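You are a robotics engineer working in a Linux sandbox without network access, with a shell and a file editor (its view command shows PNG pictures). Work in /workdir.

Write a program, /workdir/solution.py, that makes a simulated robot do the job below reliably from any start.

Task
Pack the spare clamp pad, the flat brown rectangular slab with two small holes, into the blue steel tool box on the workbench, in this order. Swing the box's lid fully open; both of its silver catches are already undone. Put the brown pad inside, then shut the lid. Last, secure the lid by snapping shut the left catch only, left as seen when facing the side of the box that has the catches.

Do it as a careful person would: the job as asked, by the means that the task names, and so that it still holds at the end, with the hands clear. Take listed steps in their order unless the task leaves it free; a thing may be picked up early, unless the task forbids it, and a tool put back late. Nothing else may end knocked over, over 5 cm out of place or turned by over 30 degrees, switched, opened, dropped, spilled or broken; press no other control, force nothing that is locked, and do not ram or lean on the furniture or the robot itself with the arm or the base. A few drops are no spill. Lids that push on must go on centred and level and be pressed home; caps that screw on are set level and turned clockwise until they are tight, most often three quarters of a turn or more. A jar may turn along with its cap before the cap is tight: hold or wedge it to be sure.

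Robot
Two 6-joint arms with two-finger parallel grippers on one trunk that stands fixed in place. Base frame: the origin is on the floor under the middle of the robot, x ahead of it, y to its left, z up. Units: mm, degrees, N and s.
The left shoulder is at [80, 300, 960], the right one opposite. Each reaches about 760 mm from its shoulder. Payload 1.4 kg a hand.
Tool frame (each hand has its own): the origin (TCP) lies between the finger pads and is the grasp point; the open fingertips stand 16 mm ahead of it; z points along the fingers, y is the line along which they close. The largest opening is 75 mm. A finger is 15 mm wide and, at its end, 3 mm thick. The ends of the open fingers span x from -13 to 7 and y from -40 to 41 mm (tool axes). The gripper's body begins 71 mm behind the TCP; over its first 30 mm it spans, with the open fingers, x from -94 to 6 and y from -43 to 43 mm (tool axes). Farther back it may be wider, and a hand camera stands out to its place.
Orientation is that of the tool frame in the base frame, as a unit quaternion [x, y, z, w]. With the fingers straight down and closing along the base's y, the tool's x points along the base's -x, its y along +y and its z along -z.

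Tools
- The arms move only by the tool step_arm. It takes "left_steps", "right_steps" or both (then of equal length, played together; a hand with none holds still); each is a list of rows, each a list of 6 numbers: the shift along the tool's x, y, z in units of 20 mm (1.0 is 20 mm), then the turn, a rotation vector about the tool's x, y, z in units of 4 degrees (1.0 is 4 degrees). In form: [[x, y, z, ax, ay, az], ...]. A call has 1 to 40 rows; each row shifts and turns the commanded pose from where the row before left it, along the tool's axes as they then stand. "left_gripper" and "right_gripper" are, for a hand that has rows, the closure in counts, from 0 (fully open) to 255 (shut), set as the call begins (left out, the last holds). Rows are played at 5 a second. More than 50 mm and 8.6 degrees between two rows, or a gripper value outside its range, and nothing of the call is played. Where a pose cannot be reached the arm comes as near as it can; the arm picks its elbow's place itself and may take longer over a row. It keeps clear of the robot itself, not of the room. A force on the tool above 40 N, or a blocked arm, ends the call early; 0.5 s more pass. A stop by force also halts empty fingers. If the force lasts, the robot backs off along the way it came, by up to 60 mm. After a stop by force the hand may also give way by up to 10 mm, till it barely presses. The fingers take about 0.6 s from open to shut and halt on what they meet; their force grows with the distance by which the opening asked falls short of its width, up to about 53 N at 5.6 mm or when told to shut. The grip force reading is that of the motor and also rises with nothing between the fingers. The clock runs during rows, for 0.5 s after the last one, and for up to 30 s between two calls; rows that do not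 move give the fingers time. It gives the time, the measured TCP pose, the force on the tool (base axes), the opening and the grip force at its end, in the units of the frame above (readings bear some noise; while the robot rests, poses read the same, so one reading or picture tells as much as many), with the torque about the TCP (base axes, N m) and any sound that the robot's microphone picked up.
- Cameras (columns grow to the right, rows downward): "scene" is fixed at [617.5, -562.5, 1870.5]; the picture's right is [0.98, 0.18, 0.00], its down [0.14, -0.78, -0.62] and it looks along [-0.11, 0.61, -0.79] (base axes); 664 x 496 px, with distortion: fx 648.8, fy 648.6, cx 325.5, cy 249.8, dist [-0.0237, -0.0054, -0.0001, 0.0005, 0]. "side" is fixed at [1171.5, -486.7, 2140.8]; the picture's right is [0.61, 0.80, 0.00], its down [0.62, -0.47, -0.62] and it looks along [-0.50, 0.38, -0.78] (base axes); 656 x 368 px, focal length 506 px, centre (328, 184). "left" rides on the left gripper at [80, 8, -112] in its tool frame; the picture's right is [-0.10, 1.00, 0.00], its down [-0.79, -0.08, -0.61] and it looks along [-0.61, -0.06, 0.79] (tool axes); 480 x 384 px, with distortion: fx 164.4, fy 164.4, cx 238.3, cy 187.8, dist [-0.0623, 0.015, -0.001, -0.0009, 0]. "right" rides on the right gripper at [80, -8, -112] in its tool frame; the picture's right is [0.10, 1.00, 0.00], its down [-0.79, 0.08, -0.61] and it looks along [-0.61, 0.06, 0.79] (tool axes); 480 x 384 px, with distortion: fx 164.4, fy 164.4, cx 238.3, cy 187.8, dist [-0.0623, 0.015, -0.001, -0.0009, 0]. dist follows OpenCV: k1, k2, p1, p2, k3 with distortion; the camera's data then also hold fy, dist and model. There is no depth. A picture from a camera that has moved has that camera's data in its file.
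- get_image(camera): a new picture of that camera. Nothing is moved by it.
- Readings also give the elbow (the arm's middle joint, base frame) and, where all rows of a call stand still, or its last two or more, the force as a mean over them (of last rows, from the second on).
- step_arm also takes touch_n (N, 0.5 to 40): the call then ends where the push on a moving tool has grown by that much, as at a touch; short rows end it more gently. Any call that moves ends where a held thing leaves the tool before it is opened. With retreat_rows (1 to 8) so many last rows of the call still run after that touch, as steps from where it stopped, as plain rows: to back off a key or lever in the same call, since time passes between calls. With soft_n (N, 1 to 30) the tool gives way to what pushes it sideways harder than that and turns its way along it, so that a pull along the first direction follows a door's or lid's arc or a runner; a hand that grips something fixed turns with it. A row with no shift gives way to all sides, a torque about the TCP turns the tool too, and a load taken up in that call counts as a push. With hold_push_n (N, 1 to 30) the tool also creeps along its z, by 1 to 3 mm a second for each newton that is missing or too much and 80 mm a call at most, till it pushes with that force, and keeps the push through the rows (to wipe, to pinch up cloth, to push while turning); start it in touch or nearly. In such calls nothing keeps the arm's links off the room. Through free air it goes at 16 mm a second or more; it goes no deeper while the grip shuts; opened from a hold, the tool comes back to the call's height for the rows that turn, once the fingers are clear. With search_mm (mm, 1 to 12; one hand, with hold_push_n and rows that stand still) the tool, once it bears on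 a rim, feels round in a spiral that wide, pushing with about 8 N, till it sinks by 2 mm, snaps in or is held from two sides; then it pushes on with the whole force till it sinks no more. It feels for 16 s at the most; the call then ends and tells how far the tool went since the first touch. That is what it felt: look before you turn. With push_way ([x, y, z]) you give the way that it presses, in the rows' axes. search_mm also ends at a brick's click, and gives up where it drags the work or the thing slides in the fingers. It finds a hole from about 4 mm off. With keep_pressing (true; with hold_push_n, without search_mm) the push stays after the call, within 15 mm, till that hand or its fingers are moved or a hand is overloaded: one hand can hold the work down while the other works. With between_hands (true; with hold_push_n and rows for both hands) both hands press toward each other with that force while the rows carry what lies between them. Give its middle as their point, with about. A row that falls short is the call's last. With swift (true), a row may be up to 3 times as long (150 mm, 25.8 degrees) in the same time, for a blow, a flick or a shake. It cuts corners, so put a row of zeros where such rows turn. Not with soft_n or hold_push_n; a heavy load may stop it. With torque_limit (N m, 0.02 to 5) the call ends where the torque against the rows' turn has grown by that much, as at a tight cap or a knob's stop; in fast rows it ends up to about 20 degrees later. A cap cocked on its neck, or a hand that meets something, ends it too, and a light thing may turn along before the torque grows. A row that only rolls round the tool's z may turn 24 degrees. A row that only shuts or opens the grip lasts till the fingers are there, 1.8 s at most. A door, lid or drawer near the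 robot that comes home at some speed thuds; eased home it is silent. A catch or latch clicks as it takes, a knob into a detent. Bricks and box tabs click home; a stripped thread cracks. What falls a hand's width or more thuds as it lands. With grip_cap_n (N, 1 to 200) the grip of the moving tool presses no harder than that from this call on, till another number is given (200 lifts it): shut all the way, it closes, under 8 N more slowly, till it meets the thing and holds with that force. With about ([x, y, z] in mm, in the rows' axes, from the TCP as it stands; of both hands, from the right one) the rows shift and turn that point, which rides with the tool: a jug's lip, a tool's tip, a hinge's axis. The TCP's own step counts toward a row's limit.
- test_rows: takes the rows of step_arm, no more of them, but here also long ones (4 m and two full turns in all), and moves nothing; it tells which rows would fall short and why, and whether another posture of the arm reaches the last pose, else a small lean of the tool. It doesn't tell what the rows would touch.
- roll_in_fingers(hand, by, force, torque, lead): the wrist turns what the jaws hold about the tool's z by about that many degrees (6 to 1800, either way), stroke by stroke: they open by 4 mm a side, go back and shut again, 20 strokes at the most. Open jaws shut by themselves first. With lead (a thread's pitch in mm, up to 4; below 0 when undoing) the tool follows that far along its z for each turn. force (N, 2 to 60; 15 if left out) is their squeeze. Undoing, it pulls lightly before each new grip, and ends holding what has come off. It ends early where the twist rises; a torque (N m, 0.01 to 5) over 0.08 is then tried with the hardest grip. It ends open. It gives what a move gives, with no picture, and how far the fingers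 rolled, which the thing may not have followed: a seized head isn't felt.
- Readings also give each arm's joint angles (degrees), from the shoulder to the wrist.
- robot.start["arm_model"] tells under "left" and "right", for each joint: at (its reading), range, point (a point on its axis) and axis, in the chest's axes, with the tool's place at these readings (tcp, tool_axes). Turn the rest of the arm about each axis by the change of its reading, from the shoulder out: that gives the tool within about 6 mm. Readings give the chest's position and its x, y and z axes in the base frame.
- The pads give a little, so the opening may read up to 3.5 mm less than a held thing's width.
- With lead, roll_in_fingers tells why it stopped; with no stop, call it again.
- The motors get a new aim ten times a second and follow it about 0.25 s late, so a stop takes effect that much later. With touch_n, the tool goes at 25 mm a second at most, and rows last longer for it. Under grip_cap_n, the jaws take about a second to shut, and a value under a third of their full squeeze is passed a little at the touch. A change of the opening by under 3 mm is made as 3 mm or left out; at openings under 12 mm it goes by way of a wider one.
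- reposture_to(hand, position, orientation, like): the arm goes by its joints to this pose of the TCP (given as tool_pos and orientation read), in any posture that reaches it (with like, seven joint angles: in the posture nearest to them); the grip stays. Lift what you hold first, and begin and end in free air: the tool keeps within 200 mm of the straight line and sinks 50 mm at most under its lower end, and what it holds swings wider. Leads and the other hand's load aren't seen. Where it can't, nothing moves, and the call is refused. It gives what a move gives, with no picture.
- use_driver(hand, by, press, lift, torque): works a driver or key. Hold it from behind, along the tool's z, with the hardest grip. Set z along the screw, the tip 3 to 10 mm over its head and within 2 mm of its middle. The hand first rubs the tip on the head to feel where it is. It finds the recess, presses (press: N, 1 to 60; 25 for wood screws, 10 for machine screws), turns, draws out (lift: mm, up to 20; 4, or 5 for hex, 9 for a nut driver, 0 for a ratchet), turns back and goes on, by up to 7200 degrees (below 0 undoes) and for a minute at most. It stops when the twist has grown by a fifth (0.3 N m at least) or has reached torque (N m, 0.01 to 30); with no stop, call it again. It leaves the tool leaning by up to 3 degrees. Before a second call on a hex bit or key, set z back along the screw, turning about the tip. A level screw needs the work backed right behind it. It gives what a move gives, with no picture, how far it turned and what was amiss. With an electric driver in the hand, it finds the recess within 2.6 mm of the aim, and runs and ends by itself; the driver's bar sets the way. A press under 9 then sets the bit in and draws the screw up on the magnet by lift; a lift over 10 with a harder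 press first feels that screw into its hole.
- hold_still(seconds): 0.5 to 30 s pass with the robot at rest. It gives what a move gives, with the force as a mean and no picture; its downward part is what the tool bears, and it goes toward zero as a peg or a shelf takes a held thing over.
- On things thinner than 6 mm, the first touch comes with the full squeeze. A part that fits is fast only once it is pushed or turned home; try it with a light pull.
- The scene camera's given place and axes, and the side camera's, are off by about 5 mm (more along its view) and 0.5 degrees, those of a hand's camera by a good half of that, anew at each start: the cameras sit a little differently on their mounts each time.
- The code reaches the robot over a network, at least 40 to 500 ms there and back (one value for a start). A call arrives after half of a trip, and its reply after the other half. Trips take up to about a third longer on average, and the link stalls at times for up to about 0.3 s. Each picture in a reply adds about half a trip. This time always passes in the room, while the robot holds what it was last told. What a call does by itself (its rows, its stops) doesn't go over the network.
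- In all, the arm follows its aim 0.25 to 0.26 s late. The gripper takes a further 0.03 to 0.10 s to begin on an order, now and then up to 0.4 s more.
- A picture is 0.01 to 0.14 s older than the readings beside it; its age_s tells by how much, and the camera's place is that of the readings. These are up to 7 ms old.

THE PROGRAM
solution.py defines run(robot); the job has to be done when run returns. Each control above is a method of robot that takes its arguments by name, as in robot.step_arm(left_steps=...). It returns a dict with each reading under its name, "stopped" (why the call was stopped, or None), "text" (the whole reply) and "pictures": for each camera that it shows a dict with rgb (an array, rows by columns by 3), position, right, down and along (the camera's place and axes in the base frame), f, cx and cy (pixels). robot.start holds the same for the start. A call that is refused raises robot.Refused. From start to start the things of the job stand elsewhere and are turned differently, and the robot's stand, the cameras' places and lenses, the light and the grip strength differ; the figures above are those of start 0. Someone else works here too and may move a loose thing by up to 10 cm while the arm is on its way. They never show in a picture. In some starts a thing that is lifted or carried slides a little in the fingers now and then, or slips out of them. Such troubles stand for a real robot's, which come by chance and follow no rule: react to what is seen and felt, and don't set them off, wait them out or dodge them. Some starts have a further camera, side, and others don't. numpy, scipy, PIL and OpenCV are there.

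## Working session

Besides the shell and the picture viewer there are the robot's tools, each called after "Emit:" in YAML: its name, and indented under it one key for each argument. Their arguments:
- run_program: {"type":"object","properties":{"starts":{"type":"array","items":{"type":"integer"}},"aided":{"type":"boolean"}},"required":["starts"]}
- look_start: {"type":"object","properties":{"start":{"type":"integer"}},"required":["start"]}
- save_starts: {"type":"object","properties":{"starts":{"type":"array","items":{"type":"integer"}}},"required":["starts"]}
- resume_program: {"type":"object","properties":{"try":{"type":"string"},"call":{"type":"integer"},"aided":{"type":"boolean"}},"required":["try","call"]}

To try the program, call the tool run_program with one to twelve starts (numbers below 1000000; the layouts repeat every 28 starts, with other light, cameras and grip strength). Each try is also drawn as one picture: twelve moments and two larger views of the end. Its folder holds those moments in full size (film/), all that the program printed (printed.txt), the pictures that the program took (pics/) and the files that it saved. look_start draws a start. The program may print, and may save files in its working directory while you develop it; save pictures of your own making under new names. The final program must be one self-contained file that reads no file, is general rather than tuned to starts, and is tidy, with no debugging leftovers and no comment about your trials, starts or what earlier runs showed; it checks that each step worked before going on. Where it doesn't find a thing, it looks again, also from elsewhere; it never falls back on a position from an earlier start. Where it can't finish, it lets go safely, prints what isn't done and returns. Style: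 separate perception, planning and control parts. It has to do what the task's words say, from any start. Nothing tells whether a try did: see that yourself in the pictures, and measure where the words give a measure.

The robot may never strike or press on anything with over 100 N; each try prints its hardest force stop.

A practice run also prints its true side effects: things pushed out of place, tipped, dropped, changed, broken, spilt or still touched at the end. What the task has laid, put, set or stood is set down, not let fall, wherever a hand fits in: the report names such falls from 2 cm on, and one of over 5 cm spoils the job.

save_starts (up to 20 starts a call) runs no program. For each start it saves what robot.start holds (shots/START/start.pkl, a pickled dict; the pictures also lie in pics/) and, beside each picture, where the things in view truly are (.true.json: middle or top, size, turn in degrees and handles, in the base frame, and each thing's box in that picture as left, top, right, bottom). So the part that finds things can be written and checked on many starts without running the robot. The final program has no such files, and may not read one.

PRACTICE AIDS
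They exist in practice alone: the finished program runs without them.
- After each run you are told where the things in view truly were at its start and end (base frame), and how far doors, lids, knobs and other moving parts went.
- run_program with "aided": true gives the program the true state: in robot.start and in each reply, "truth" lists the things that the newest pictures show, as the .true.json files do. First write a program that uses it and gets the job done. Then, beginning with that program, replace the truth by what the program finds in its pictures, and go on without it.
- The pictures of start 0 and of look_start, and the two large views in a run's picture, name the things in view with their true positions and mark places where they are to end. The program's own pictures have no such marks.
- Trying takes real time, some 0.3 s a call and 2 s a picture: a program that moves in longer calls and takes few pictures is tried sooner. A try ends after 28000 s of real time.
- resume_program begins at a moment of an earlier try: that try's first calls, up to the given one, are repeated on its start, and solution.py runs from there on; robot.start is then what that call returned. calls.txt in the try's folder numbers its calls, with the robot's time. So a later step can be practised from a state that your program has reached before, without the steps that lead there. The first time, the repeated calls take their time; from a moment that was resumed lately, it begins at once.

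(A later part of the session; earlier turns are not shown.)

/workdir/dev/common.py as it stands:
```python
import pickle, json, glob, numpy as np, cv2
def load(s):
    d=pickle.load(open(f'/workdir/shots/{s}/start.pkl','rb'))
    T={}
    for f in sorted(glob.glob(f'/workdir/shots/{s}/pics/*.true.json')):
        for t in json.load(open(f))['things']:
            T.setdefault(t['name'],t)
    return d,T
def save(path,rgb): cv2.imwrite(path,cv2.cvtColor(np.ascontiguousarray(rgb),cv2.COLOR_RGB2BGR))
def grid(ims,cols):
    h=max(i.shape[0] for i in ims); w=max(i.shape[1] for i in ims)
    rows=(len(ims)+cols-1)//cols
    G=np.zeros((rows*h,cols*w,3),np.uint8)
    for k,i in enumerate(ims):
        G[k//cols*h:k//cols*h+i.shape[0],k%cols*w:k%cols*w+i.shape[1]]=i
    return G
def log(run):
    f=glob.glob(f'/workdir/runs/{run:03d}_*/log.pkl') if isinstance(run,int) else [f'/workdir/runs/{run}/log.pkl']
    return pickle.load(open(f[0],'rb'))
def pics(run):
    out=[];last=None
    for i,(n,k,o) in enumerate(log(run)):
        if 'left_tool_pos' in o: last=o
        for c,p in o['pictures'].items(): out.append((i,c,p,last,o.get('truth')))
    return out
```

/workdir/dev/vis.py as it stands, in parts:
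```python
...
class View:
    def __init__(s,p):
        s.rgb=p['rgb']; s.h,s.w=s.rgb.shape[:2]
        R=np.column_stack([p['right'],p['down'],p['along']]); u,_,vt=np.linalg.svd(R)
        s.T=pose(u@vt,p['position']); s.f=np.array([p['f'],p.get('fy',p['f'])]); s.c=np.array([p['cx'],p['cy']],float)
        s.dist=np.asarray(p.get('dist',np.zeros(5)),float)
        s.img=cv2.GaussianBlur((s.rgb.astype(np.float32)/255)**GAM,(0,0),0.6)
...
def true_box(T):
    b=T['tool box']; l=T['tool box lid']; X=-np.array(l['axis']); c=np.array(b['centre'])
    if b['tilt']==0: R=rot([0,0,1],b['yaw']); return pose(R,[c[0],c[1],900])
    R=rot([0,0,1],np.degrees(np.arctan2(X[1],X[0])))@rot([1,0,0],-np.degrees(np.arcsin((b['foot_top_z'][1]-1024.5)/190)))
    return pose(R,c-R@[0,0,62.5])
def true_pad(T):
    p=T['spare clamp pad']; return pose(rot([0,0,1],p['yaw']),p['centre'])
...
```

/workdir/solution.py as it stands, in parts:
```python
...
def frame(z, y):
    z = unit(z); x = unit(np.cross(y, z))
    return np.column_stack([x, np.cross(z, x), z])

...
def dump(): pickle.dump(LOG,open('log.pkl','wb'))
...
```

View /workdir/view/z.png

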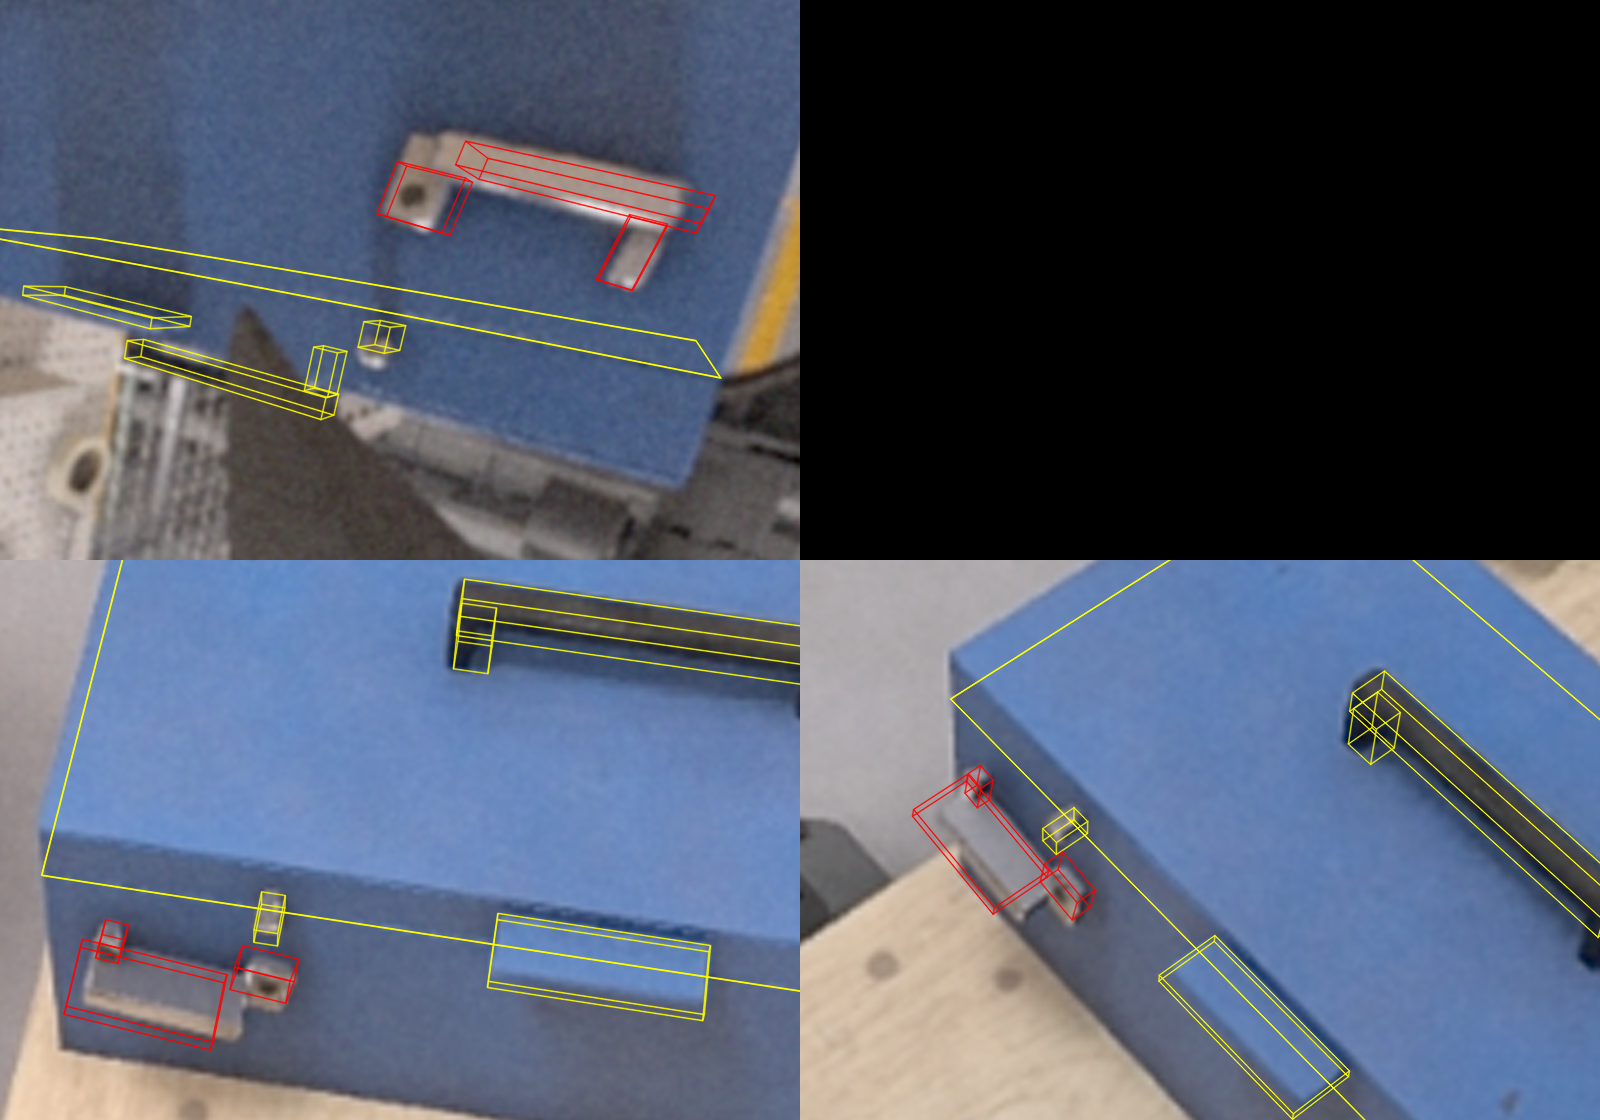

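```bash
mkdir -p /workdir/src; cd /workdir/src; cat > a_model.py <<'E'
"""Pack the spare clamp pad into the blue tool box, shut the lid and snap the left catch.

Parts: models (frames, arms, shapes), perception, planning, control and the job itself.
Units are mm and degrees. A pose is a 4 x 4 matrix; most helpers also take stacks of them.
"""
import itertools

import cv2
import numpy as np
from scipy.spatial.transform import Rotation

# ======================================================================================
# Models: frames
# ======================================================================================

X, Y, Z = 0, 1, 2


def turn(axis, degrees):
    angle = np.radians(degrees)
    i, j = (axis + 1) % 3, (axis + 2) % 3
    pose = np.zeros(np.shape(angle) + (4, 4))
    pose[..., axis, axis] = pose[..., 3, 3] = 1
    pose[..., i, i] = pose[..., j, j] = np.cos(angle)
    pose[..., j, i] = np.sin(angle)
    pose[..., i, j] = -np.sin(angle)
    return pose


def shift(x, y, z):
    offset = np.stack(np.broadcast_arrays(x, y, z), -1)
    pose = np.zeros(offset.shape[:-1] + (4, 4)) + np.eye(4)
    pose[..., :3, 3] = offset
    return pose


def make_pose(rotation, position):
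    pose = shift(*position)
    pose[:3, :3] = rotation.as_matrix()
    return pose


def twist(vector):
    """The pose for a shift and a rotation vector."""
    return make_pose(Rotation.from_rotvec(vector[3:], degrees=True), vector[:3])


def untwist(pose):
    return np.r_[pose[:3, 3], Rotation.from_matrix(pose[:3, :3]).as_rotvec(degrees=True)]


def inv(pose):
    return np.linalg.inv(pose)


def apply(pose, points):
    points = np.asarray(points, float)
    if points.ndim == 1:
        return pose[..., :3, :3] @ points + pose[..., :3, 3]
    return points @ np.swapaxes(pose[..., :3, :3], -1, -2) + pose[..., None, :3, 3]


def norm(vectors):
    return np.sqrt(np.square(vectors).sum(-1))


def ramp(value, low, high):
    return np.clip((value - low) / (high - low), 0, 1)


def combinations(*axes):
    """One flat array per axis that together list every combination of the values."""
    return [a.ravel() for a in np.meshgrid(*axes, indexing="ij")]


def line(start, end, mm=8.0, degrees=3.0):
    """Poses along the straight way from start (left out) to end."""
    way = untwist(inv(start) @ end)
    count = int(np.ceil(max(norm(way[:3]) / mm, norm(way[3:]) / degrees, 1)))
    return np.array([start @ twist(way * (i + 1) / count) for i in range(count)])


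def aim(yaw, pitch, roll=0.0):
    """Fingers toward yaw and pitched below the horizon; at roll 0 the camera hangs underneath."""
    return turn(Z, yaw) @ turn(Y, 90 + np.asarray(pitch)) @ turn(Z, roll)


class Block:
    """A cuboid given by two opposite corners in a frame."""

    def __init__(self, low, high, pose=np.eye(4)):
        self.low, self.high, self.pose = np.array(low, float), np.array(high, float), pose

    def at(self, pose):
        return Block(self.low, self.high, pose @ self.pose)

    def grown(self, margin):
        return Block(self.low - margin, self.high + margin, self.pose)

    def corners(self):
        return apply(self.pose, list(itertools.product(*zip(self.low, self.high))))

    def distance(self, points):
        local = apply(inv(self.pose), points)
        return norm(local - np.clip(local, self.low, self.high))

    def entry(self, eye, rays):
        """The multiple of each ray at which it enters the block; infinite for a miss."""
        origin = apply(inv(self.pose), eye)
        along = rays @ self.pose[:3, :3] + 1e-12
        a, b = (self.low - origin) / along, (self.high - origin) / along
        first, last = np.minimum(a, b).max(-1), np.maximum(a, b).min(-1)
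        return np.where((first < last) & (first > 0), first, np.inf)

    def edges(self):
        """Each edge's two ends and the normals of its two faces, in the block's frame."""
        bounds = np.array([self.low, self.high])
        for axis, i, j in itertools.product(range(3), range(2), range(2)):
            u, v = (axis + 1) % 3, (axis + 2) % 3
            ends = bounds.copy()
            ends[:, u], ends[:, v] = bounds[i, u], bounds[j, v]
            yield ends, np.eye(3)[[u, v]] * [[2 * i - 1], [2 * j - 1]]


# ======================================================================================
# Models: the things
# ======================================================================================

BENCH_HEIGHT = 900.0

# Box frame: origin in the middle of the bottom, y from the catches to the hinge, z up.
# Facing the catches, x runs to the right. The lid's parts are given as they lie when it is shut.
BODY = Block((-190, -95, 0), (190, 95, 125))
LID = Block((-190, -95, 125), (190, 95, 155))
SHUT_BOX = Block(BODY.low, LID.high)
FLOOR_HEIGHT = 3.0
INSIDE = Block((-187, -92, FLOOR_HEIGHT), (187, 92, 125))
WALLS = [Block((-190, -95, 0), (190, -92, 125)), Block((-190, 92, 0), (190, 95, 125)),
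         Block((-190, -95, 0), (-187, 95, 125)), Block((187, -95, 0), (190, 95, 125))]
TAB = Block((-35, -117, 140), (35, -95, 146))
HANDLE = Block((-67, -9, 155), (67, 9, 189))
STUDS = [Block((x - 4, -110, 131), (x + 4, -95, 141)) for x in (-110, 110)]
HINGE = shift(0, 98, 124)
LID_OPEN = 100.0

# Catch frame: origin at the pivot; the lever points along z and stands upright when it is shut.
CATCH_PIVOT = shift(-110, -95, 89)
CATCH_FIN = Block((-17, -26, 8), (-7, -3, 60))
CATCH_PARTS = [CATCH_FIN, Block((-14, -10, -7), (8, 0, 7)), Block((-8, -10, 52), (8, -3, 60))]
CATCH_OPEN = 80.0
MIRROR = np.diag([-1.0, 1, 1, 1])

PAD = Block((-60, -31, -9), (60, 31, 9))
PAD_WIDTH = 62.0


def lid_frame(box, angle):
    return box @ HINGE @ turn(X, -np.asarray(angle)) @ inv(HINGE)


def catch_frame(box, angle):
    """Frame of the left catch; give box @ MIRROR for the right one."""
    return box @ CATCH_PIVOT @ turn(Y, -np.asarray(angle))


# ======================================================================================
# Models: the arms
# ======================================================================================

SIDES = {"left": 1, "right": -1}
UPPER_ARM, FOREARM, FOREARM_BEND, WRIST_LINK = 264.0, 252.3, 13.76, 74.0
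WRIST_TO_TCP = shift(43.8, 0, 166.5)
JOINT_LOW = np.array([-100.0, -70, 28, -84, 14, -113])
JOINT_HIGH = np.array([100.0, 110, 165, 84, 166, 113])
FULL_OPENING = 75.0

# Finger outline in the tool frame as rows of (x, distance from the gripping face, z).
FINGER_BACK = np.array([(7.4, 1.9, 13), (7.9, 3.3, 4), (7.9, 4.8, -5), (8.0, 6.4, -14),
                        (8.4, 9.5, -23), (8.4, 13.2, -32), (8.4, 17.0, -41), (8.6, 20.5, -50)])
FINGER_BLADE = np.array([(-6.8, -0.3, 11), (-14.8, -0.4, 2), (-22.1, -0.3, -8), (-31.4, 0.3, -18)])
FINGER_END = np.array([(7.4, 0, 14.0), (-3, 0, 15.0), (-7, 0, 12.0)])


def shoulder(hand):
    return shift(60, 300 * SIDES[hand], 960)


def camera_mount(hand):
    s = SIDES[hand]
    axes = [[-0.0978 * s, -0.787, -0.6091], [0.9952, -0.0773 * s, -0.0599 * s], [0, -0.612, 0.7908]]
    return make_pose(Rotation.from_matrix(axes), (80, 8 * s, -112))


class Arm:
    """Kinematics of one arm; offsets and base_error say how it differs from its readings."""

    def __init__(self, hand, offsets=np.zeros(6), base_error=np.zeros(6)):
        self.side, self.offsets = SIDES[hand], offsets
        self.base = shoulder(hand) @ twist(base_error)

    def frames(self, joints):
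        """Poses of the elbow, the two wrist joints and the tool."""
        q = np.moveaxis(joints + self.offsets, -1, 0)
        elbow = (self.base @ turn(Z, -self.side * q[0]) @ shift(20, 0, 0) @ turn(Y, q[1])
                 @ shift(0, 0, UPPER_ARM) @ turn(Y, q[2] - FOREARM_BEND))
        pitch = elbow @ shift(0, 0, FOREARM) @ turn(Y, q[3] + FOREARM_BEND)
        wrist = pitch @ shift(0, 0, WRIST_LINK)
        tool = wrist @ turn(X, self.side * (90 - q[4])) @ turn(Z, -self.side * q[5]) @ WRIST_TO_TCP
        return elbow, pitch, wrist, tool

    def tool(self, joints):
        return self.frames(joints)[-1]

    def joints(self, tool):
        """Joint readings for a tool pose; out of reach, they lie outside the joints' limits."""
        wrist = inv(self.base) @ tool @ inv(WRIST_TO_TCP)
        x, y, z = np.moveaxis(wrist[..., :3, 3], -1, 0)
        swing = np.arctan2(y, x)
        m = turn(Z, -np.degrees(swing)) @ wrist
        pitch = (np.arctan2(m[..., 0, 2], m[..., 2, 2]) + 1) % (2 * np.pi) - 1
        yaw = -np.arcsin(np.clip(m[..., 1, 2], -1, 1))
        roll = np.arctan2(m[..., 1, 0], m[..., 1, 1])
        out, up = np.hypot(x, y) - 20 - WRIST_LINK * np.sin(pitch), z - WRIST_LINK * np.cos(pitch)
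        cosine = (out ** 2 + up ** 2 - UPPER_ARM ** 2 - FOREARM ** 2) / (2 * UPPER_ARM * FOREARM)
        bend = np.arccos(np.clip(cosine, -1, 1))
        lean = np.arctan2(out, up) - np.arctan2(FOREARM * np.sin(bend), UPPER_ARM + FOREARM * np.cos(bend))
        q = np.stack([-self.side * swing, lean, bend, pitch - lean - bend,
                      -self.side * yaw, -self.side * roll], -1)
        return np.degrees(q) + [0, 0, FOREARM_BEND, -FOREARM_BEND, 90, 0] - self.offsets


def joint_slack(joints):
    """Degrees left to the nearest joint limit."""
    return np.minimum(joints - JOINT_LOW, JOINT_HIGH - joints).min(-1)


def finger_balls(opening):
    """Rows of (x, y, z, radius) in the tool frame that cover both fingers."""
    slices = [(12, -7, 2), (6, -12, 2), (-1, -17, 2.5), (-9, -24, 3), (-19, -33, 4.5),
              (-31, -45, 7), (-44, -62, 10), (-59, -95, 13)]
    return np.array([(x, side * (opening / 2 + r - 0.5), z, r) for z, reach, r in slices for side in (-1, 1)
                     for x in np.linspace(reach + r, 8.5 - r, int((8 - reach) / (1.6 * r + 5)) + 1)])


HAND_BALLS = np.array(
    [(x, y, -81, 18) for x in (-82, -57, -31, -6) for y in (-31, 0, 31)]
    + [(-44, 0, z, 33) for z in (-108, -135, -166)] + [(-82, 0, -100, 16)]
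    + [(x, 0, -123, 11) for x in (0, 20, 40, 60)] + [(87, y, -121, 20) for y in (-8, 8)], float)
FOREARM_BALLS = np.array([(0, 0, 0, 48)] + [(-55 * (1 - t), 0, FOREARM * t, 42)
                                            for t in np.linspace(0.1, 1, 7)])
WRIST_BALLS = np.array([(-58, 0, 0, 44), (-52, 0, -38, 38), (0, 0, -37, 40)], float)
PAD_BALLS = np.array([(x, y, 0, 10) for x in np.linspace(-53, 53, 7) for y in (-24, -8, 8, 24)
                      if abs(x) > 50 or abs(y) > 20])


def arm_balls(arm, joints, opening, load=None):
    """Centres and radii of balls that cover an arm; load is the held pad's pose in the tool frame."""
    elbow, _, wrist, tool = arm.frames(joints)
    groups = [(tool, finger_balls(opening)), (tool, HAND_BALLS), (wrist, WRIST_BALLS), (elbow, FOREARM_BALLS)]
    if load is not None:
        groups.append((tool @ load, PAD_BALLS))
    return (np.concatenate([apply(frame, balls[:, :3]) for frame, balls in groups], -2),
            np.concatenate([balls[:, 3] for _, balls in groups]))


E
cat > b_perception.py <<'E'
# ======================================================================================
# Perception: pictures, colours and edges
# ======================================================================================

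GAMMA = 2.2


class View:
    """One picture with its lens."""

    def __init__(self, camera, picture):
        self.camera = camera
        rgb = picture["rgb"].astype(np.float32)
        self.colours = cv2.GaussianBlur(rgb, (0, 0), 0.8)
        self.linear = cv2.GaussianBlur((rgb / 255) ** GAMMA, (0, 0), 0.6)
        self.size = np.array(rgb.shape[1::-1])
        axes = np.column_stack([picture["right"], picture["down"], picture["along"]])
        self.given_pose = make_pose(Rotation.from_matrix(axes), picture["position"])
        self.focal = np.array([picture["f"], picture.get("fy", picture["f"])], float)
        self.centre = np.array([picture["cx"], picture["cy"]], float)
        self.dist = np.array(picture.get("dist", np.zeros(5)), float)
        self.hidden = np.zeros(rgb.shape[:2], np.uint8)

    def project(self, points):
        """Pixels of points given in the camera's frame."""
        x, y = np.moveaxis(points[..., :2] / np.maximum(points[..., 2:], 1.0), -1, 0)
        r2 = np.minimum(x * x + y * y, 0.5 * np.square(self.size / self.focal).sum())
        k1, k2, p1, p2, k3 = self.dist
        radial = 1 + r2 * (k1 + r2 * (k2 + r2 * k3))
        a, b = np.clip(x, -3, 3), np.clip(y, -3, 3)
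        return np.stack([x * radial + 2 * p1 * a * b + p2 * (r2 + 2 * a * a),
                         y * radial + 2 * p2 * a * b + p1 * (r2 + 2 * b * b)], -1) * self.focal + self.centre

    def rays(self, pixels):
        """Directions in the camera's frame of a list of pixels."""
        matrix = np.array([[self.focal[0], 0, self.centre[0]], [0, self.focal[1], self.centre[1]], [0, 0, 1]])
        flat = cv2.undistortPoints(np.array(pixels, float).reshape(-1, 1, 2), matrix, self.dist).reshape(-1, 2)
        return np.c_[flat, np.ones(len(flat))]

    def shows(self, points, border=4):
        """Whether points in the camera's frame fall in the picture where no arm hides it."""
        pixels = self.project(points)
        inside = (points[..., 2] > 15) & (pixels >= border).all(-1) & (pixels < self.size - border).all(-1)
        u, v = np.moveaxis(np.clip(pixels, 0, self.size - 1).round().astype(int), -1, 0)
        return inside & (self.hidden[v, u] == 0)

    def hide(self, points, margin):
        hull = cv2.convexHull(np.clip(self.project(points), -4000, 4000).astype(np.int32))
        cv2.fillConvexPoly(self.hidden, hull, 1)
        cv2.polylines(self.hidden, [hull], True, 1, 2 * margin + 1)


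def sample(image, pixels):
    return cv2.remap(image, pixels.astype(np.float32), None, cv2.INTER_LINEAR, borderMode=cv2.BORDER_REPLICATE)


def warmth(colour):
    return (colour[..., 0] - colour[..., 2]) / (colour[..., 0] + colour[..., 2] + 20)


def blue(colour):
    return ramp(-warmth(colour), 0.08, 0.18)


def darker(inside, outside):
    return ramp((outside.sum(-1) + 15) / (inside.sum(-1) + 15), 1.15, 1.4)


def box_outline(inside, outside):
    return blue(inside) * ramp(warmth(outside) - warmth(inside), 0.06, 0.14) * ramp(warmth(outside), -0.24, -0.16)


def box_crease(inside, outside):
    return blue(inside) * blue(outside)


def pad_outline(inside, outside):
    return ramp(warmth(inside), 0.0, 0.05) * np.maximum(darker(inside, outside), blue(outside))


def finger_outline(inside, outside):
    return ramp(inside.max(-1), 105, 85) * darker(inside, outside)


def find_edges(view, pixels, normals, reach, judge):
    """Search along each normal for the strongest edge whose colours suit the judge."""
    steps = np.arange(-reach - 5, reach + 5.01, 0.5)
    lines = pixels[:, None] + steps[:, None] * normals[:, None]
    sideways = (normals[:, ::-1] * [1, -1])[:, None]
    linear = sum(sample(view.linear, lines + k * sideways) for k in (-1.5, 0, 1.5)) / 3
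    colour = 255 * linear ** (1 / GAMMA)

    def at(profile, offset):
        return profile[:, 10 + offset:len(steps) - 10 + offset]

    slope = norm(at(linear, 1) - at(linear, -1))
    suits = np.maximum(judge(at(colour, -6), at(colour, 7)), judge(at(colour, -10), at(colour, 7)))
    peak = (slope[:, 1:-1] >= slope[:, :-2]) & (slope[:, 1:-1] > slope[:, 2:])
    score = (norm(at(colour, 3) - at(colour, -3)) * suits * (suits > 0.4))[:, 1:-1] * peak
    rows, best = np.arange(len(pixels)), score.argmax(1)
    a, b, c = (slope[rows, best + k] for k in range(3))
    found = score[rows, best] > 8
    offset = steps[11 + best] + 0.25 * (a - c) / np.minimum(a - 2 * b + c, -1e-9)
    return pixels + normals * np.where(found, offset, 0)[:, None], found


def spread_along(view, to_camera, curve, outward, spacing):
    """Evenly spaced visible points of a curve, with their outward normals in the picture."""
    points = apply(to_camera, curve)
    pixels = view.project(points)
    tangents = np.gradient(pixels, axis=0)
    lengths = norm(tangents) + 1e-9
    normals = tangents[:, ::-1] * [1, -1] / lengths[:, None]
    beyond = view.project(apply(to_camera, curve + outward)) - pixels
    normals *= np.where((beyond * normals).sum(1) < 0, -1, 1)[:, None]
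    shown = np.flatnonzero(view.shows(points))
    kept = shown[np.unique(np.cumsum(lengths[shown]) // spacing, return_index=True)[1]]
    return curve[kept], normals[kept]


# ======================================================================================
# Perception: what is known of the arms, the cameras and the things
# ======================================================================================

class World:
    """A Gaussian belief that every picture refines by fitting the shapes' edges.

    It covers the errors of the arms' readings and of the cameras' places as well as the
    poses of the things, so the hands come to know where they truly are.
    """

    SPREADS = {
        **{hand + part: spread for hand in SIDES for part, spread in [
            (" joints", [0.6, 0.6, 0.7, 2.5, 2.5, 3]), (" base", [7, 6, 5, 0.4, 0.6, 0.05]),
            (" mount", [2, 2, 3.5, 0.3, 0.3, 0.3])]},
        "scene mount": [4, 4, 12, 0.5, 0.5, 0.5], "side mount": [4, 4, 12, 0.5, 0.5, 0.5],
        "shake": [0.8, 0.8, 0.8, 0.15, 0.15, 0.15],
        "bench": [8], "box": [15, 15, 4, 4], "lid": [0.01], "pad": [10, 10, 0.1, 0.1, 0.1, 6]}

    def __init__(self):
        ends = np.cumsum([len(spread) for spread in self.SPREADS.values()])
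        self.index = {name: np.arange(end - len(spread), end)
                      for (name, spread), end in zip(self.SPREADS.items(), ends)}
        self.mean = np.zeros(ends[-1])
        self.mean[self.index["bench"]] = BENCH_HEIGHT
        self.cov = np.diag(np.concatenate(list(self.SPREADS.values())) ** 2)
        self.joints, self.opening = {}, {}
        self.catch = CATCH_OPEN
        self.pad_anchor = None
        self.pad_holder = None

    def get(self, name, state=None):
        return (self.mean if state is None else state)[self.index[name]]

    def reset(self, name, value, spread=None):
        index = self.index[name]
        self.mean[index] = value
        self.cov[index, :] = self.cov[:, index] = 0
        self.cov[index, index] = np.square(self.SPREADS[name] if spread is None else spread)

    def loosen(self, name, spread):
        self.cov[self.index[name], self.index[name]] += np.square(spread)

    def place_pad(self, pose, holder=None, spread=None):
        """Start anew on the pad, which lies at this pose or rides there in the holder's fingers."""
        self.pad_holder = holder
        self.pad_anchor = inv(self.tool(holder) if holder else shift(0, 0, self.bench())) @ pose
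        self.reset("pad", 0, spread)

    def arm(self, hand, state=None):
        return Arm(hand, self.get(hand + " joints", state), self.get(hand + " base", state))

    def tool(self, hand, state=None):
        return self.arm(hand, state).tool(self.joints[hand])

    def camera(self, view, state=None):
        name = view.camera
        rough = self.tool(name, state) @ camera_mount(name) if name in SIDES else view.given_pose
        shake = self.get("shake", state) * (1 if name in SIDES else 0.1)
        return rough @ twist(self.get(name + " mount", state) + shake)

    def bench(self, state=None):
        return self.get("bench", state)[0]

    def box(self, state=None):
        """The box rests on its rear edge; its front may be propped up."""
        x, y, yaw, tilt = self.get("box", state)
        rear = shift(0, BODY.high[Y], 0)
        return shift(x, y, self.bench(state)) @ turn(Z, yaw) @ rear @ turn(X, -tilt) @ inv(rear)

    def lid_angle(self, state=None):
        return self.get("lid", state)[0]

    def lid(self, state=None):
        return lid_frame(self.box(state), self.lid_angle(state))

    def pad(self, state=None):
        support = self.tool(self.pad_holder, state) if self.pad_holder else shift(0, 0, self.bench(state))
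        return support @ self.pad_anchor @ twist(self.get("pad", state))

    def load(self, hand):
        return self.pad_anchor @ twist(self.get("pad")) if self.pad_holder == hand else None

    def balls(self, hand):
        return arm_balls(self.arm(hand), self.joints[hand], self.opening[hand])

    def catch_blocks(self):
        """The parts of the left catch, then those of the right one."""
        frames = catch_frame(self.box(), self.catch), catch_frame(self.box() @ MIRROR, CATCH_OPEN)
        return [part.at(frame) for frame in frames for part in CATCH_PARTS]

    def unobstructed(self, eye, points):
        """Whether no part of the box stands between the eye and each point."""
        box, lid = self.box(), self.lid()
        blocks = [wall.at(box) for wall in WALLS] + [part.at(lid) for part in (LID, TAB, HANDLE)]
        rays = points - eye
        first = np.min([block.entry(eye, rays) for block in blocks + self.catch_blocks()], 0)
        return (1 - first) * norm(rays) < 1

    def hide_arms(self, view):
        """Mark the parts of a picture that the arms cover."""
        to_camera = inv(self.camera(view))
        ring = np.array([(np.cos(a), np.sin(a), 0) for a in np.arange(8) * np.pi / 4] + [(0, 0, 1), (0, 0, -1)])
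        for hand in SIDES:
            if hand == view.camera:
                mount = to_camera @ self.tool(hand)
                finger = np.vstack([FINGER_BACK, FINGER_BLADE, [(9, 24, -62), (-70, 0, -62), (-70, 24, -66)]])
                for side in (-1, 1):
                    view.hide(apply(mount, (finger + [0, self.opening[hand] / 2, 0]) * [1, side, 1]), 3)
                view.hide(apply(mount, Block((-90, -44, -90), (6, 44, -60)).corners()), 3)
                view.hide(apply(mount, Block((-60, -30, -160), (-25, 30, -90)).corners()), 3)
            else:
                centres, radii = self.balls(hand)
                for centre, radius in zip(apply(to_camera, centres), radii):
                    if centre[Z] > radius + 5:
                        view.hide(centre + radius * ring, 1)

    def _to_camera(self, view, part, state):
        if part == "fingers":
            return inv(camera_mount(view.camera) @ twist(self.get(view.camera + " mount", state)))
        return inv(self.camera(view, state)) @ {"box": self.box, "lid": self.lid, "pad": self.pad}[part](state)

    def _curves(self, view, part, to_camera):
        """The part's edges that face the camera, each with its outward direction and its judge."""
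        if part == "fingers":
            opening = self.opening[view.camera]
            for side, (knots, out) in itertools.product((-1, 1), ((FINGER_BACK, 1), (FINGER_BLADE, -1))):
                if out > 0 or opening > 25:
                    curve = np.vstack([np.linspace(a, b, 8, endpoint=False) for a, b in zip(knots, knots[1:])])
                    yield (curve + [0, opening / 2, 0]) * [1, side, 1], [0, side * out, 0], finger_outline
            return
        shut = self.lid_angle() < 1
        block = {"box": BODY, "lid": LID, "pad": PAD}[part]
        eye = inv(to_camera)[:3, 3]
        for ends, normals in block.edges():
            facing = (normals @ (eye - ends[0]) > 0).sum()
            seam = part != "pad" and (ends[:, Z] == BODY.high[Z]).all()
            if facing == 0 or (facing == 2 and part == "pad") or (seam and (shut or (ends[:, Y] > 0).all())):
                continue
            judge = pad_outline if part == "pad" else box_outline if facing == 1 else box_crease
            yield np.linspace(ends[0], ends[1], 200)[3:-3], normals.sum(0), judge

    def _match(self, view, part, reach):
        """Points on the part's edges with their normals, the edges found for them, and whether found."""
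        to_camera = self._to_camera(view, part, self.mean)
        camera = self.camera(view)
        groups = {}
        for curve, outward, judge in self._curves(view, part, to_camera):
            if judge is not box_crease or reach <= 4:
                spacing = 5 if part in ("box", "lid") else 3
                groups.setdefault(judge, []).append(spread_along(view, to_camera, curve, outward, spacing))
        matches = [(np.zeros((0, 3)), np.zeros((0, 2)), np.zeros((0, 2)), np.zeros(0, bool))]
        for judge, pieces in groups.items():
            points, normals = map(np.concatenate, zip(*pieces))
            if part != "fingers" and len(points):
                keep = self.unobstructed(camera[:3, 3], apply(camera @ to_camera, points))
                if judge is box_outline:
                    beside = view.rays(view.project(apply(to_camera, points)) + 4 * normals) @ camera[:3, :3].T
                    for block in BODY.at(self.box()), LID.at(self.lid()), TAB.at(self.lid()):
                        keep &= np.isinf(block.entry(camera[:3, 3], beside))
                points, normals = points[keep], normals[keep]
            if len(points):
                edges, found = find_edges(view, view.project(apply(to_camera, points)), normals, reach, judge)
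                keep = found | (judge is not box_crease)
                matches.append((points[keep], normals[keep], edges[keep], found[keep]))
        return [np.concatenate(column) for column in zip(*matches)]

    def _misses(self, view, matches, state):
        return [((view.project(apply(self._to_camera(view, part, state), points)) - edges) * normals).sum(1)
                for part, (points, normals, edges, _) in matches.items()]

    def fit(self, view, parts, reach=8, needed=0.5):
        """Refine the belief from one picture. Where the edges disagree with it, it is left as it was."""
        self.reset("shake", 0)
        before, information = self.mean.copy(), inv(self.cov)
        names = [name for name in self.index if name.split()[0] in (view.camera, self.pad_holder) or " " not in name]
        free = np.concatenate([self.index[name] for name in names])
        for pixels in [r for r in (40, 26, 16, 10, 6) if r <= reach] + [4, 3]:
            matches = {part: self._match(view, part, pixels) for part in parts}
            found = np.concatenate([match[3] for match in matches.values()])
            origin = self.mean.copy()
            miss = np.concatenate(self._misses(view, matches, origin))
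            jacobian = np.zeros((len(miss), len(origin)))
            for i in free:
                nudged = origin + 1e-3 * (np.arange(len(origin)) == i)
                jacobian[:, i] = (np.concatenate(self._misses(view, matches, nudged)) - miss) / 1e-3
            for scale in pixels / np.array([1, 1.5, 2, 3, 4, 5]):
                left = miss + jacobian @ (self.mean - origin)
                weight = found / (1 + (left / scale) ** 2) ** 2 / max(scale, 1) ** 2
                hessian = information + jacobian.T @ (jacobian * weight[:, None])
                gradient = jacobian.T @ (weight * left) + information @ (self.mean - before)
                self.mean = self.mean - np.linalg.solve(hessian, gradient)
        agree = found & (np.abs(np.concatenate(self._misses(view, matches, self.mean))) < 1.2)
        surprise = (self.mean - before) @ information @ (self.mean - before)
        good = agree.sum() >= max(14, needed * len(agree)) and surprise < 70
        trace("fit", self, view, parts, matches, agree, surprise, good)  # DEBUG
        if good:
            self.cov = inv(hessian)
        else:
            self.mean = before
        return good


# ======================================================================================
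# Perception: finding things without a good guess
# ======================================================================================

def best_overlap(eye, rays, evidence, candidates):
    """Index and overlap of the list of blocks whose silhouette best covers the evidence on the rays."""
    scores = []
    for blocks in candidates:
        covered = np.isfinite(np.min([block.entry(eye, rays) for block in blocks], 0))
        scores.append((evidence * covered).sum() / (np.maximum(evidence, covered).sum() + 1))
    return int(np.argmax(scores)), max(scores)


def deep_blue(view):
    """Mask of the picture's strongly blue parts."""
    mask = (warmth(view.colours) < -0.19) & (view.colours[..., 2] > 1.2 * view.colours[..., 1])
    return cv2.morphologyEx(mask.astype(np.uint8), cv2.MORPH_OPEN, np.ones((3, 3)))


def pixel_grid(view, low, high, step):
    """Pixels between two corners that no arm covers."""
    low, high = np.clip(low, 0, view.size).astype(int), np.clip(high, 0, view.size).astype(int)
    u, v = combinations(np.arange(low[0], high[0], step), np.arange(low[1], high[1], step))
    free = view.hidden[v, u] == 0
    return u[free], v[free]


def find_box(world, view):
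    """Search a picture for the box, with its lid as last known, and put it into the belief."""
    count, labels, stats, centres = cv2.connectedComponentsWithStats(deep_blue(view))
    camera = world.camera(view)
    eye = camera[:3, 3]
    for label in 1 + np.argsort(-stats[1:, cv2.CC_STAT_AREA])[:3]:
        left, top, width, height, area = stats[label]
        ray = camera[:3, :3] @ view.rays([centres[label]])[0]
        u, v = pixel_grid(view, (left - 25, top - 25), (left + width + 25, top + height + 25), 2 + width // 60)
        if area < 800 or ray[Z] > -0.05 or len(u) == 0:
            continue
        rays, evidence = view.rays(np.c_[u, v]) @ camera[:3, :3].T, labels[v, u] == label
        guess = np.r_[(eye + ray * (world.bench() + 85 - eye[Z]) / ray[Z])[:2], 0]
        for mm, turns in (35, range(-180, 180, 15)), (18, (-8, 0, 8)), (9, (-4, 0, 4)), (4, (-2, 0, 2)):
            options = guess + np.column_stack(combinations((-mm, 0, mm), (-mm, 0, mm), turns))
            poses = shift(options[:, 0], options[:, 1], world.bench()) @ turn(Z, options[:, 2])
            shapes = [[BODY.at(pose), LID.at(lid_frame(pose, world.lid_angle()))] for pose in poses]
            best, overlap = best_overlap(eye, rays, evidence, shapes)
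            guess = options[best]
        if overlap < 0.55:
            continue
        if world.lid_angle() < 20 and not catches_in_front(view, inv(camera) @ poses[best]):
            guess[2] += 180
        kept = world.mean.copy(), world.cov.copy()
        world.reset("box", [guess[0], guess[1], (guess[2] + 180) % 360 - 180, 0])
        if world.fit(view, ("box", "lid"), reach=16):
            return True
        world.mean, world.cov = kept
    return False


def catches_in_front(view, to_camera):
    """Whether the catches are on the -y side of the shut box, judged by the long side in view."""
    front_in_view = inv(to_camera)[Y, 3] < 0
    box = to_camera if front_in_view else to_camera @ turn(Z, 180)
    fin = np.linspace((-12, -22, 12), (-12, -22, 56), 12)
    points = np.vstack([apply(catch_frame(frame, CATCH_OPEN), fin) for frame in (box, box @ MIRROR)])
    wall = points - 30 * box[:3, Z]
    shown = view.shows(points) & view.shows(wall)
    tones = warmth(sample(view.colours, view.project(np.array([points, wall]))))
    silver = shown.any() and (tones[0] - tones[1])[shown].mean() > 0.08
    return silver == front_in_view


def measure_lid(world, view):
    """The lid's angle from the blue silhouette, or None where the picture doesn't show it."""
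    camera, box = world.camera(view), world.box()
    angles = np.arange(0, 106, 4.0)
    swept = np.vstack([LID.at(frame).corners() for frame in lid_frame(box, angles)] + [BODY.at(box).corners()])
    pixels = view.project(apply(inv(camera), swept))
    u, v = pixel_grid(view, pixels.min(0), pixels.max(0), 3)
    if len(u) < 200:
        return None
    best, overlap = best_overlap(camera[:3, 3], view.rays(np.c_[u, v]) @ camera[:3, :3].T, deep_blue(view)[v, u],
                                 [[BODY.at(box), LID.at(frame)] for frame in lid_frame(box, angles)])
    return angles[best] if overlap > 0.6 else None


def measure_catch(world, view, box):
    """A catch's angle from where its silver shows against the blue wall, or None if it isn't seen."""
    camera = world.camera(view)
    eye = camera[:3, 3]
    sweep = Block((-70, -27, -25), (22, 0, 64), box @ CATCH_PIVOT)
    pixels = view.project(apply(inv(camera), sweep.corners()))
    u, v = pixel_grid(view, pixels.min(0), pixels.max(0), 1)
    if len(u) < 100:
        return None
    rays = view.rays(np.c_[u, v]) @ camera[:3, :3].T
    keep = np.isfinite(sweep.entry(eye, rays)) & np.isfinite(SHUT_BOX.grown(-3).at(box).entry(eye, rays))
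    if keep.sum() < 100:
        return None
    colours = view.colours[v[keep], u[keep]]
    silver = ramp(warmth(colours) - np.percentile(warmth(colours), 30), 0.08, 0.25)
    angles = np.arange(-6, 92, 2.0)
    best, overlap = best_overlap(eye, rays[keep], silver,
                                 [[part.at(frame) for part in CATCH_PARTS] for frame in catch_frame(box, angles)])
    trace("catch", view.camera, angles[best], overlap, keep.sum())  # DEBUG
    return angles[best] if overlap > 0.35 else None


def find_pad(world, view, centre, span, height=0.0):
    """Search the level square around centre for the pad lying flat, and put it into the belief."""
    cell = 3.0
    camera = world.camera(view)
    ticks = np.arange(-span, span + 1, cell)
    x, y = np.meshgrid(centre[X] + ticks, centre[Y] + ticks)
    ground = np.stack([x, y, np.full(x.shape, world.bench() + height + 14)], -1)
    points = apply(inv(camera), ground)
    seen = view.shows(points, 1) & world.unobstructed(camera[:3, 3], ground)
    colours = sample(view.colours, view.project(points))
    tone, light = warmth(colours), colours.mean(-1)
    if seen.sum() < 300:
        return False
    if height:
        evidence = ramp(tone, -0.06, 0.02) * (INSIDE.at(world.box()).distance(ground) == 0)
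    else:
        wood = seen & (tone >= np.percentile(tone[seen], 60))
        shade = light / np.percentile(light[wood], 75)
        evidence = (ramp(shade, 0.7, 0.58) * ramp(tone - np.median(tone[wood]), -0.12, -0.07)
                    * ramp(colours[..., 0] / (colours[..., 1] + 1), 1.6, 1.45) * (colours[..., 0] > colours[..., 1]))
    evidence = ((2 * evidence - 1) * seen).astype(np.float32)
    dx, dy = np.meshgrid(*[np.arange(-28, 29) * cell] * 2)
    yaws, scores = np.arange(0, 180, 6.0), []
    for yaw in yaws:
        gap = PAD.at(turn(Z, yaw)).distance(np.stack([dx, dy, 0 * dx], -1))
        inner, ring = gap == 0, (gap > 3) & (gap < 15)
        kernel = (inner / inner.sum() - ring / ring.sum()) / 2
        scores.append(cv2.filter2D(evidence, -1, kernel, borderType=cv2.BORDER_CONSTANT))
    scores = np.array(scores)
    kept = world.mean.copy(), world.cov.copy(), world.pad_anchor, world.pad_holder
    for _ in range(3):
        k, i, j = np.unravel_index(scores.argmax(), scores.shape)
        trace("pad candidate", view.camera, x[i, j], y[i, j], yaws[k], scores[k, i, j])  # DEBUG
        if scores[k, i, j] < 0.38:
            break
        world.place_pad(shift(x[i, j], y[i, j], world.bench() + height + PAD.high[Z]) @ turn(Z, yaws[k]))
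        if world.fit(view, ("pad",), reach=10 if view.camera in SIDES else 6, needed=0.6):
            return True
        scores[:, np.hypot(x - x[i, j], y - y[i, j]) < 30] = 0
    world.mean, world.cov, world.pad_anchor, world.pad_holder = kept
    return False


E
cat > z_debug.py <<'E'


# ---- development only ----
import pickle, os, time
np.set_printoptions(precision=1, suppress=True, linewidth=220)
LOG = []; LINES = []; FITS = []; CLOCK = [0.0]
def _fmt(a):
    if isinstance(a, (float, np.floating)): return '%.2f' % a
    if isinstance(a, np.ndarray) and a.shape == (4, 4): return str(np.r_[a[:3, 3], Rotation.from_matrix(a[:3, :3]).as_euler('ZYX', degrees=True)])
    return str(a)
def trace(*a):
    if a[0] == 'fit':
        _, w, view, parts, matches, agree, surprise, good = a
        px = np.vstack([view.project(apply(w._to_camera(view, p, w.mean), m[0])) for p, m in matches.items()])
        FITS.append((len(LOG) - 1, view.camera, parts, px, agree, good, np.packbits(view.hidden)))
        a = ['fit', view.camera, '+'.join(parts), '%d/%d' % (agree.sum(), len(agree)), 'chi', surprise, 'ok' if good else 'REJECTED']
        if 'box' in parts: a += ['box', w.get('box'), 'lid', w.lid_angle(), 'bench', w.bench()]
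        if 'pad' in parts: a += ['pad', w.pad()] + (['slid', w.get('pad')] if w.pad_holder else [])
    LINES.append('[%d %.0fs] ' % (len(LOG) - 1, CLOCK[0]) + ' '.join(_fmt(x) for x in a))
class Rec:
    def __init__(s, r): s.r = r; s.start = r.start; s.Refused = r.Refused; LOG.append(('start', {}, r.start))
    def __getattr__(s, n):
        f = getattr(s.r, n)
        def g(**k):
            o = f(**k); LOG.append((n, k, o)); CLOCK[0] = o.get('clock', CLOCK[0])
            extra = [l for l in o['text'].split('\n') if not l.startswith(('clock', 'left_', 'right_', 'chest', 'taken')) and 'joints allow' not in l]
            if extra or o['stopped']: trace('NOTE', o['stopped'], extra)
            return o
        return g
if 'run' in globals():
    _run = run
    def run(robot):
        t = time.process_time()
        try: _run(Rec(robot))
        finally:
            trace('cpu', time.process_time() - t)
            open('trace.txt', 'w').write('\n'.join(LINES) + '\n')
            for n, k, o in LOG:
                for p in o['pictures'].values(): p['jpg'] = cv2.imencode('.jpg', p.pop('rgb'), [1, 97])[1]
            pickle.dump(LOG, open('log.pkl', 'wb')); pickle.dump(FITS, open('fits.pkl', 'wb'))
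E
cat > ../build.sh <<'E'
#!/bin/bash
# build.sh [final|extra files]
cd /workdir/src
cat [a-e]_*.py z_debug.py > ../dev/sol.py
if [ "$1" = final ]; then cat [a-e]_*.py | grep -v '# DEBUG' > ../solution.py; else cat [a-e]_*.py "$@" z_debug.py > ../solution.py; fi
python3 -m py_compile ../solution.py
E
chmod +x ../build.sh; ../build.sh; cd ../dev; cat >> common.py <<'E'
_log=log
def log(run):
    L=_log(run)
    for n,k,o in L:
        for p in o['pictures'].values():
            if 'jpg' in p: p['rgb']=cv2.imdecode(p['jpg'],1)
    return L
E
cat > t7.py <<'E'
from common import *; from sol import *
import sys,vis
def world_of(d):
    w=World()
    for h in SIDES:
        w.joints[h]=Arm(h).joints(make_pose(Rotation.from_quat(d[h+'_orientation']),d[h+'_tool_pos'])); w.opening[h]=d[h+'_opening']
    return w
if __name__=='__main__':
  for s in range(int(sys.argv[1]),int(sys.argv[2])):
    d,T=load(s); out=[s]
    for c in ['scene','side']:
        w=world_of(d); v=View(c,d['pictures'][c]); w.hide_arms(v); LINES.clear()
        ok=find_box(w,v); e=untwist(inv(vis.true_box(T))@w.box()); out+=[c,'box',ok and (int(norm(e[:3])),round(float(norm(e[3:])),1)),LINES[-1].split()[5] if LINES else '']
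        ok=find_pad(w,v,w.box()[:3,3],520); sc=[l.split()[-1] for l in LINES if 'cand' in l]
        if ok: e=untwist(inv(inv(vis.true_box(T))@vis.true_pad(T))@inv(w.box())@w.pad())
        out+=['pad',ok and (int(norm(e[:3])),round(float((e[5]+90)%180-90),1)),sc,LINES[-1].split()[5] if ok else '']
    print(*out)
E
time python3 t7.py 0 40
```

```text
0 scene box (7, 180.0) 188/195 pad (394, 0.0) ['0.99'] 75/81 side box (10, 180.0) 104/127 pad (394, 0.1) ['0.98'] 46/46
1 scene box (13, 0.5) 117/122 pad (2, -0.3) ['0.80'] 42/45 side box (13, 0.5) 86/90 pad (2, -0.1) ['0.80'] 30/34
2 scene box (9, 0.4) 158/171 pad (1, -0.2) ['0.83'] 45/69 side box (4, 180.0) 96/99 pad False ['0.59', '0.55', '0.52'] 
3 scene box (17, 0.6) 157/164 pad (1, 0.1) ['0.89'] 61/61 side box (9, 179.9) 99/116 pad (445, -0.3) ['0.96'] 47/47
4 scene box (13, 0.6) 175/177 pad (2, 0.1) ['0.81'] 62/67 side box (6, 0.9) 87/90 pad (3, 0.0) ['0.70'] 29/30
5 scene box (10, 179.6) 129/132 pad (492, 0.3) ['0.65'] 33/33 side box (5, 0.2) 123/125 pad (1, 0.3) ['0.90'] 48/52
6 scene box (12, 179.8) 156/159 pad (420, -0.9) ['0.69'] 42/49 side box (16, 180.0) 153/157 pad False ['0.27'] 
7 scene box False 33/112 pad False ['0.64', '0.54', '0.53']  side box (3, 179.9) 120/122 pad False ['0.54', '0.49', '0.45'] 
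8 scene box (16, 0.7) 146/149 pad (0, -0.0) ['0.96'] 52/52 side box (8, 0.1) 134/140 pad (0, -0.1) ['0.94'] 53/58
9 scene box (4, 0.3) 200/203 pad (1, -0.6) ['0.78'] 39/52 side box (2, 179.6) 105/128 pad (475, -0.5) ['0.94'] 46/48
10 scene box (6, 0.2) 148/151 pad (1, 0.4) ['0.71'] 42/42 side box (6, 0.2) 109/114 pad (1, 0.7) ['0.96'] 44/51
11 scene box (9, 0.3) 157/160 pad (0, 0.2) ['0.55'] 29/33 side box (8, 179.4) 108/119 pad (451, 0.3) ['0.95'] 49/49
12 scene box (7, 0.3) 140/143 pad (0, 0.4) ['0.89'] 46/46 side box (14, 0.4) 82/89 pad (3, 0.1) ['0.93'] 37/37
13 scene box (9, 179.9) 133/138 pad (445, -0.5) ['0.99'] 51/51 side box False 28/99 pad False ['0.64', '0.56', '0.53'] 
14 scene box (7, 179.8) 147/170 pad (640, 0.4) ['0.83'] 66/71 side box (6, 179.8) 116/125 pad (640, -0.0) ['0.61', '0.54'] 27/27
15 scene box (9, 179.9) 140/153 pad (502, 0.1) ['0.76'] 41/43 side box (22, 0.8) 97/101 pad False ['0.60', '0.49', '0.44'] 
16 scene box (10, 0.3) 144/150 pad (2, 0.6) ['0.56', '0.51'] 45/45 side box (9, 0.4) 85/89 pad (3, 0.1) ['0.61'] 27/27
17 scene box (12, 0.8) 139/141 pad (1, -0.2) ['0.72'] 39/39 side box (21, 0.9) 79/90 pad (6, -0.3) ['0.88'] 35/35
18 scene box (8, 0.6) 147/149 pad (2, 0.2) ['0.86'] 66/68 side box (17, 0.6) 86/90 pad False ['0.57', '0.55', '0.52'] 
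19 scene box (2, 0.3) 176/179 pad (1, 0.3) ['0.83'] 59/63 side box (7, 179.8) 96/109 pad False ['0.63', '0.54', '0.50'] 
20 scene box (3, 0.0) 145/153 pad (1, 0.4) ['0.57', '0.47'] 47/47 side box (8, 0.4) 127/135 pad (1, -0.3) ['0.64', '0.64'] 35/49
21 scene box (3, 179.8) 131/138 pad (680, 0.2) ['0.74'] 38/38 side box (5, 0.4) 116/122 pad (2, 0.4) ['0.82'] 43/46
22 scene box (38, 179.5) 64/127 pad False ['0.68', '0.63', '0.62']  side box (8, 179.8) 113/118 pad (593, 10.3) ['0.45'] 19/31
23 scene box (7, 0.4) 141/143 pad (0, 0.0) ['0.89'] 56/56 side box (6, 0.2) 130/146 pad (1, -0.1) ['0.96'] 57/57
24 scene box (6, 0.4) 157/159 pad False ['0.60', '0.55', '0.54']  side box (13, 179.8) 124/143 pad False ['0.77', '0.57', '0.50'] 
25 scene box (7, 0.4) 135/138 pad (2, -0.4) ['0.97'] 49/49 side box (20, 179.7) 99/127 pad (420, -0.3) ['0.90'] 50/55
26 scene box (25, 179.9) 75/130 pad False ['0.64', '0.59', '0.57']  side box (5, 179.9) 120/146 pad (749, -23.3) ['0.61', '0.61', '0.60'] 27/34
27 scene box (9, 0.2) 146/150 pad (1, 0.1) ['0.98'] 57/57 side box (7, 0.5) 107/110 pad (1, 0.5) ['0.95'] 47/51
28 scene box (6, 0.1) 200/203 pad (0, -0.0) ['1.00'] 74/78 side box (10, 0.5) 124/127 pad (2, 0.0) ['0.90'] 42/44
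29 scene box (13, 0.4) 184/186 pad (1, -0.1) ['0.88'] 63/68 side box (9, 0.5) 94/100 pad (2, -0.5) ['0.83'] 32/36
30 scene box (7, 0.5) 126/141 pad (2, -0.2) ['0.58'] 44/44 side box (8, 0.2) 114/116 pad (1, -0.2) ['0.86'] 31/47
31 scene box (7, 180.0) 127/143 pad (445, -0.5) ['0.76'] 36/36 side box (40, 179.8) 62/97 pad False ['0.62', '0.57', '0.56'] 
32 scene box (9, 0.5) 172/177 pad (0, -0.1) ['0.76'] 62/67 side box (12, 7.9) 57/79 pad (38, 1.2) ['0.84'] 28/33
33 scene box (16, 179.6) 134/139 pad (492, 0.1) ['0.91'] 54/54 side box (2, 0.4) 152/157 pad (1, 0.3) ['0.93'] 52/54
34 scene box (11, 0.5) 138/145 pad False ['0.61', '0.53', '0.53']  side box (9, 0.2) 130/139 pad (1, 0.0) ['0.75'] 50/54
35 scene box (12, 179.9) 132/150 pad (608, 0.1) ['0.58', '0.50'] 35/37 side box (33, 179.8) 68/125 pad False ['0.63', '0.58', '0.58'] 
36 scene box (5, 0.5) 149/151 pad (0, -0.1) ['0.96'] 54/54 side box (8, 180.0) 113/123 pad (425, -0.1) ['0.94'] 45/46
37 scene box (5, 179.8) 183/185 pad (475, -0.4) ['0.82'] 73/75 side box (6, 180.0) 115/124 pad (476, -0.3) ['0.56'] 27/28
38 scene box (13, 0.2) 144/149 pad (2, 0.4) ['0.90'] 59/59 side box (22, 0.5) 82/87 pad (5, 0.5) ['0.90'] 35/35
39 scene box (4, 179.9) 184/202 pad (450, 0.2) ['0.91'] 66/70 side box (16, 179.9) 59/106 pad (451, 0.4) ['0.97'] 54/54
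real	0m47.143s
user	0m46.097s
sys	0m1.092s
```

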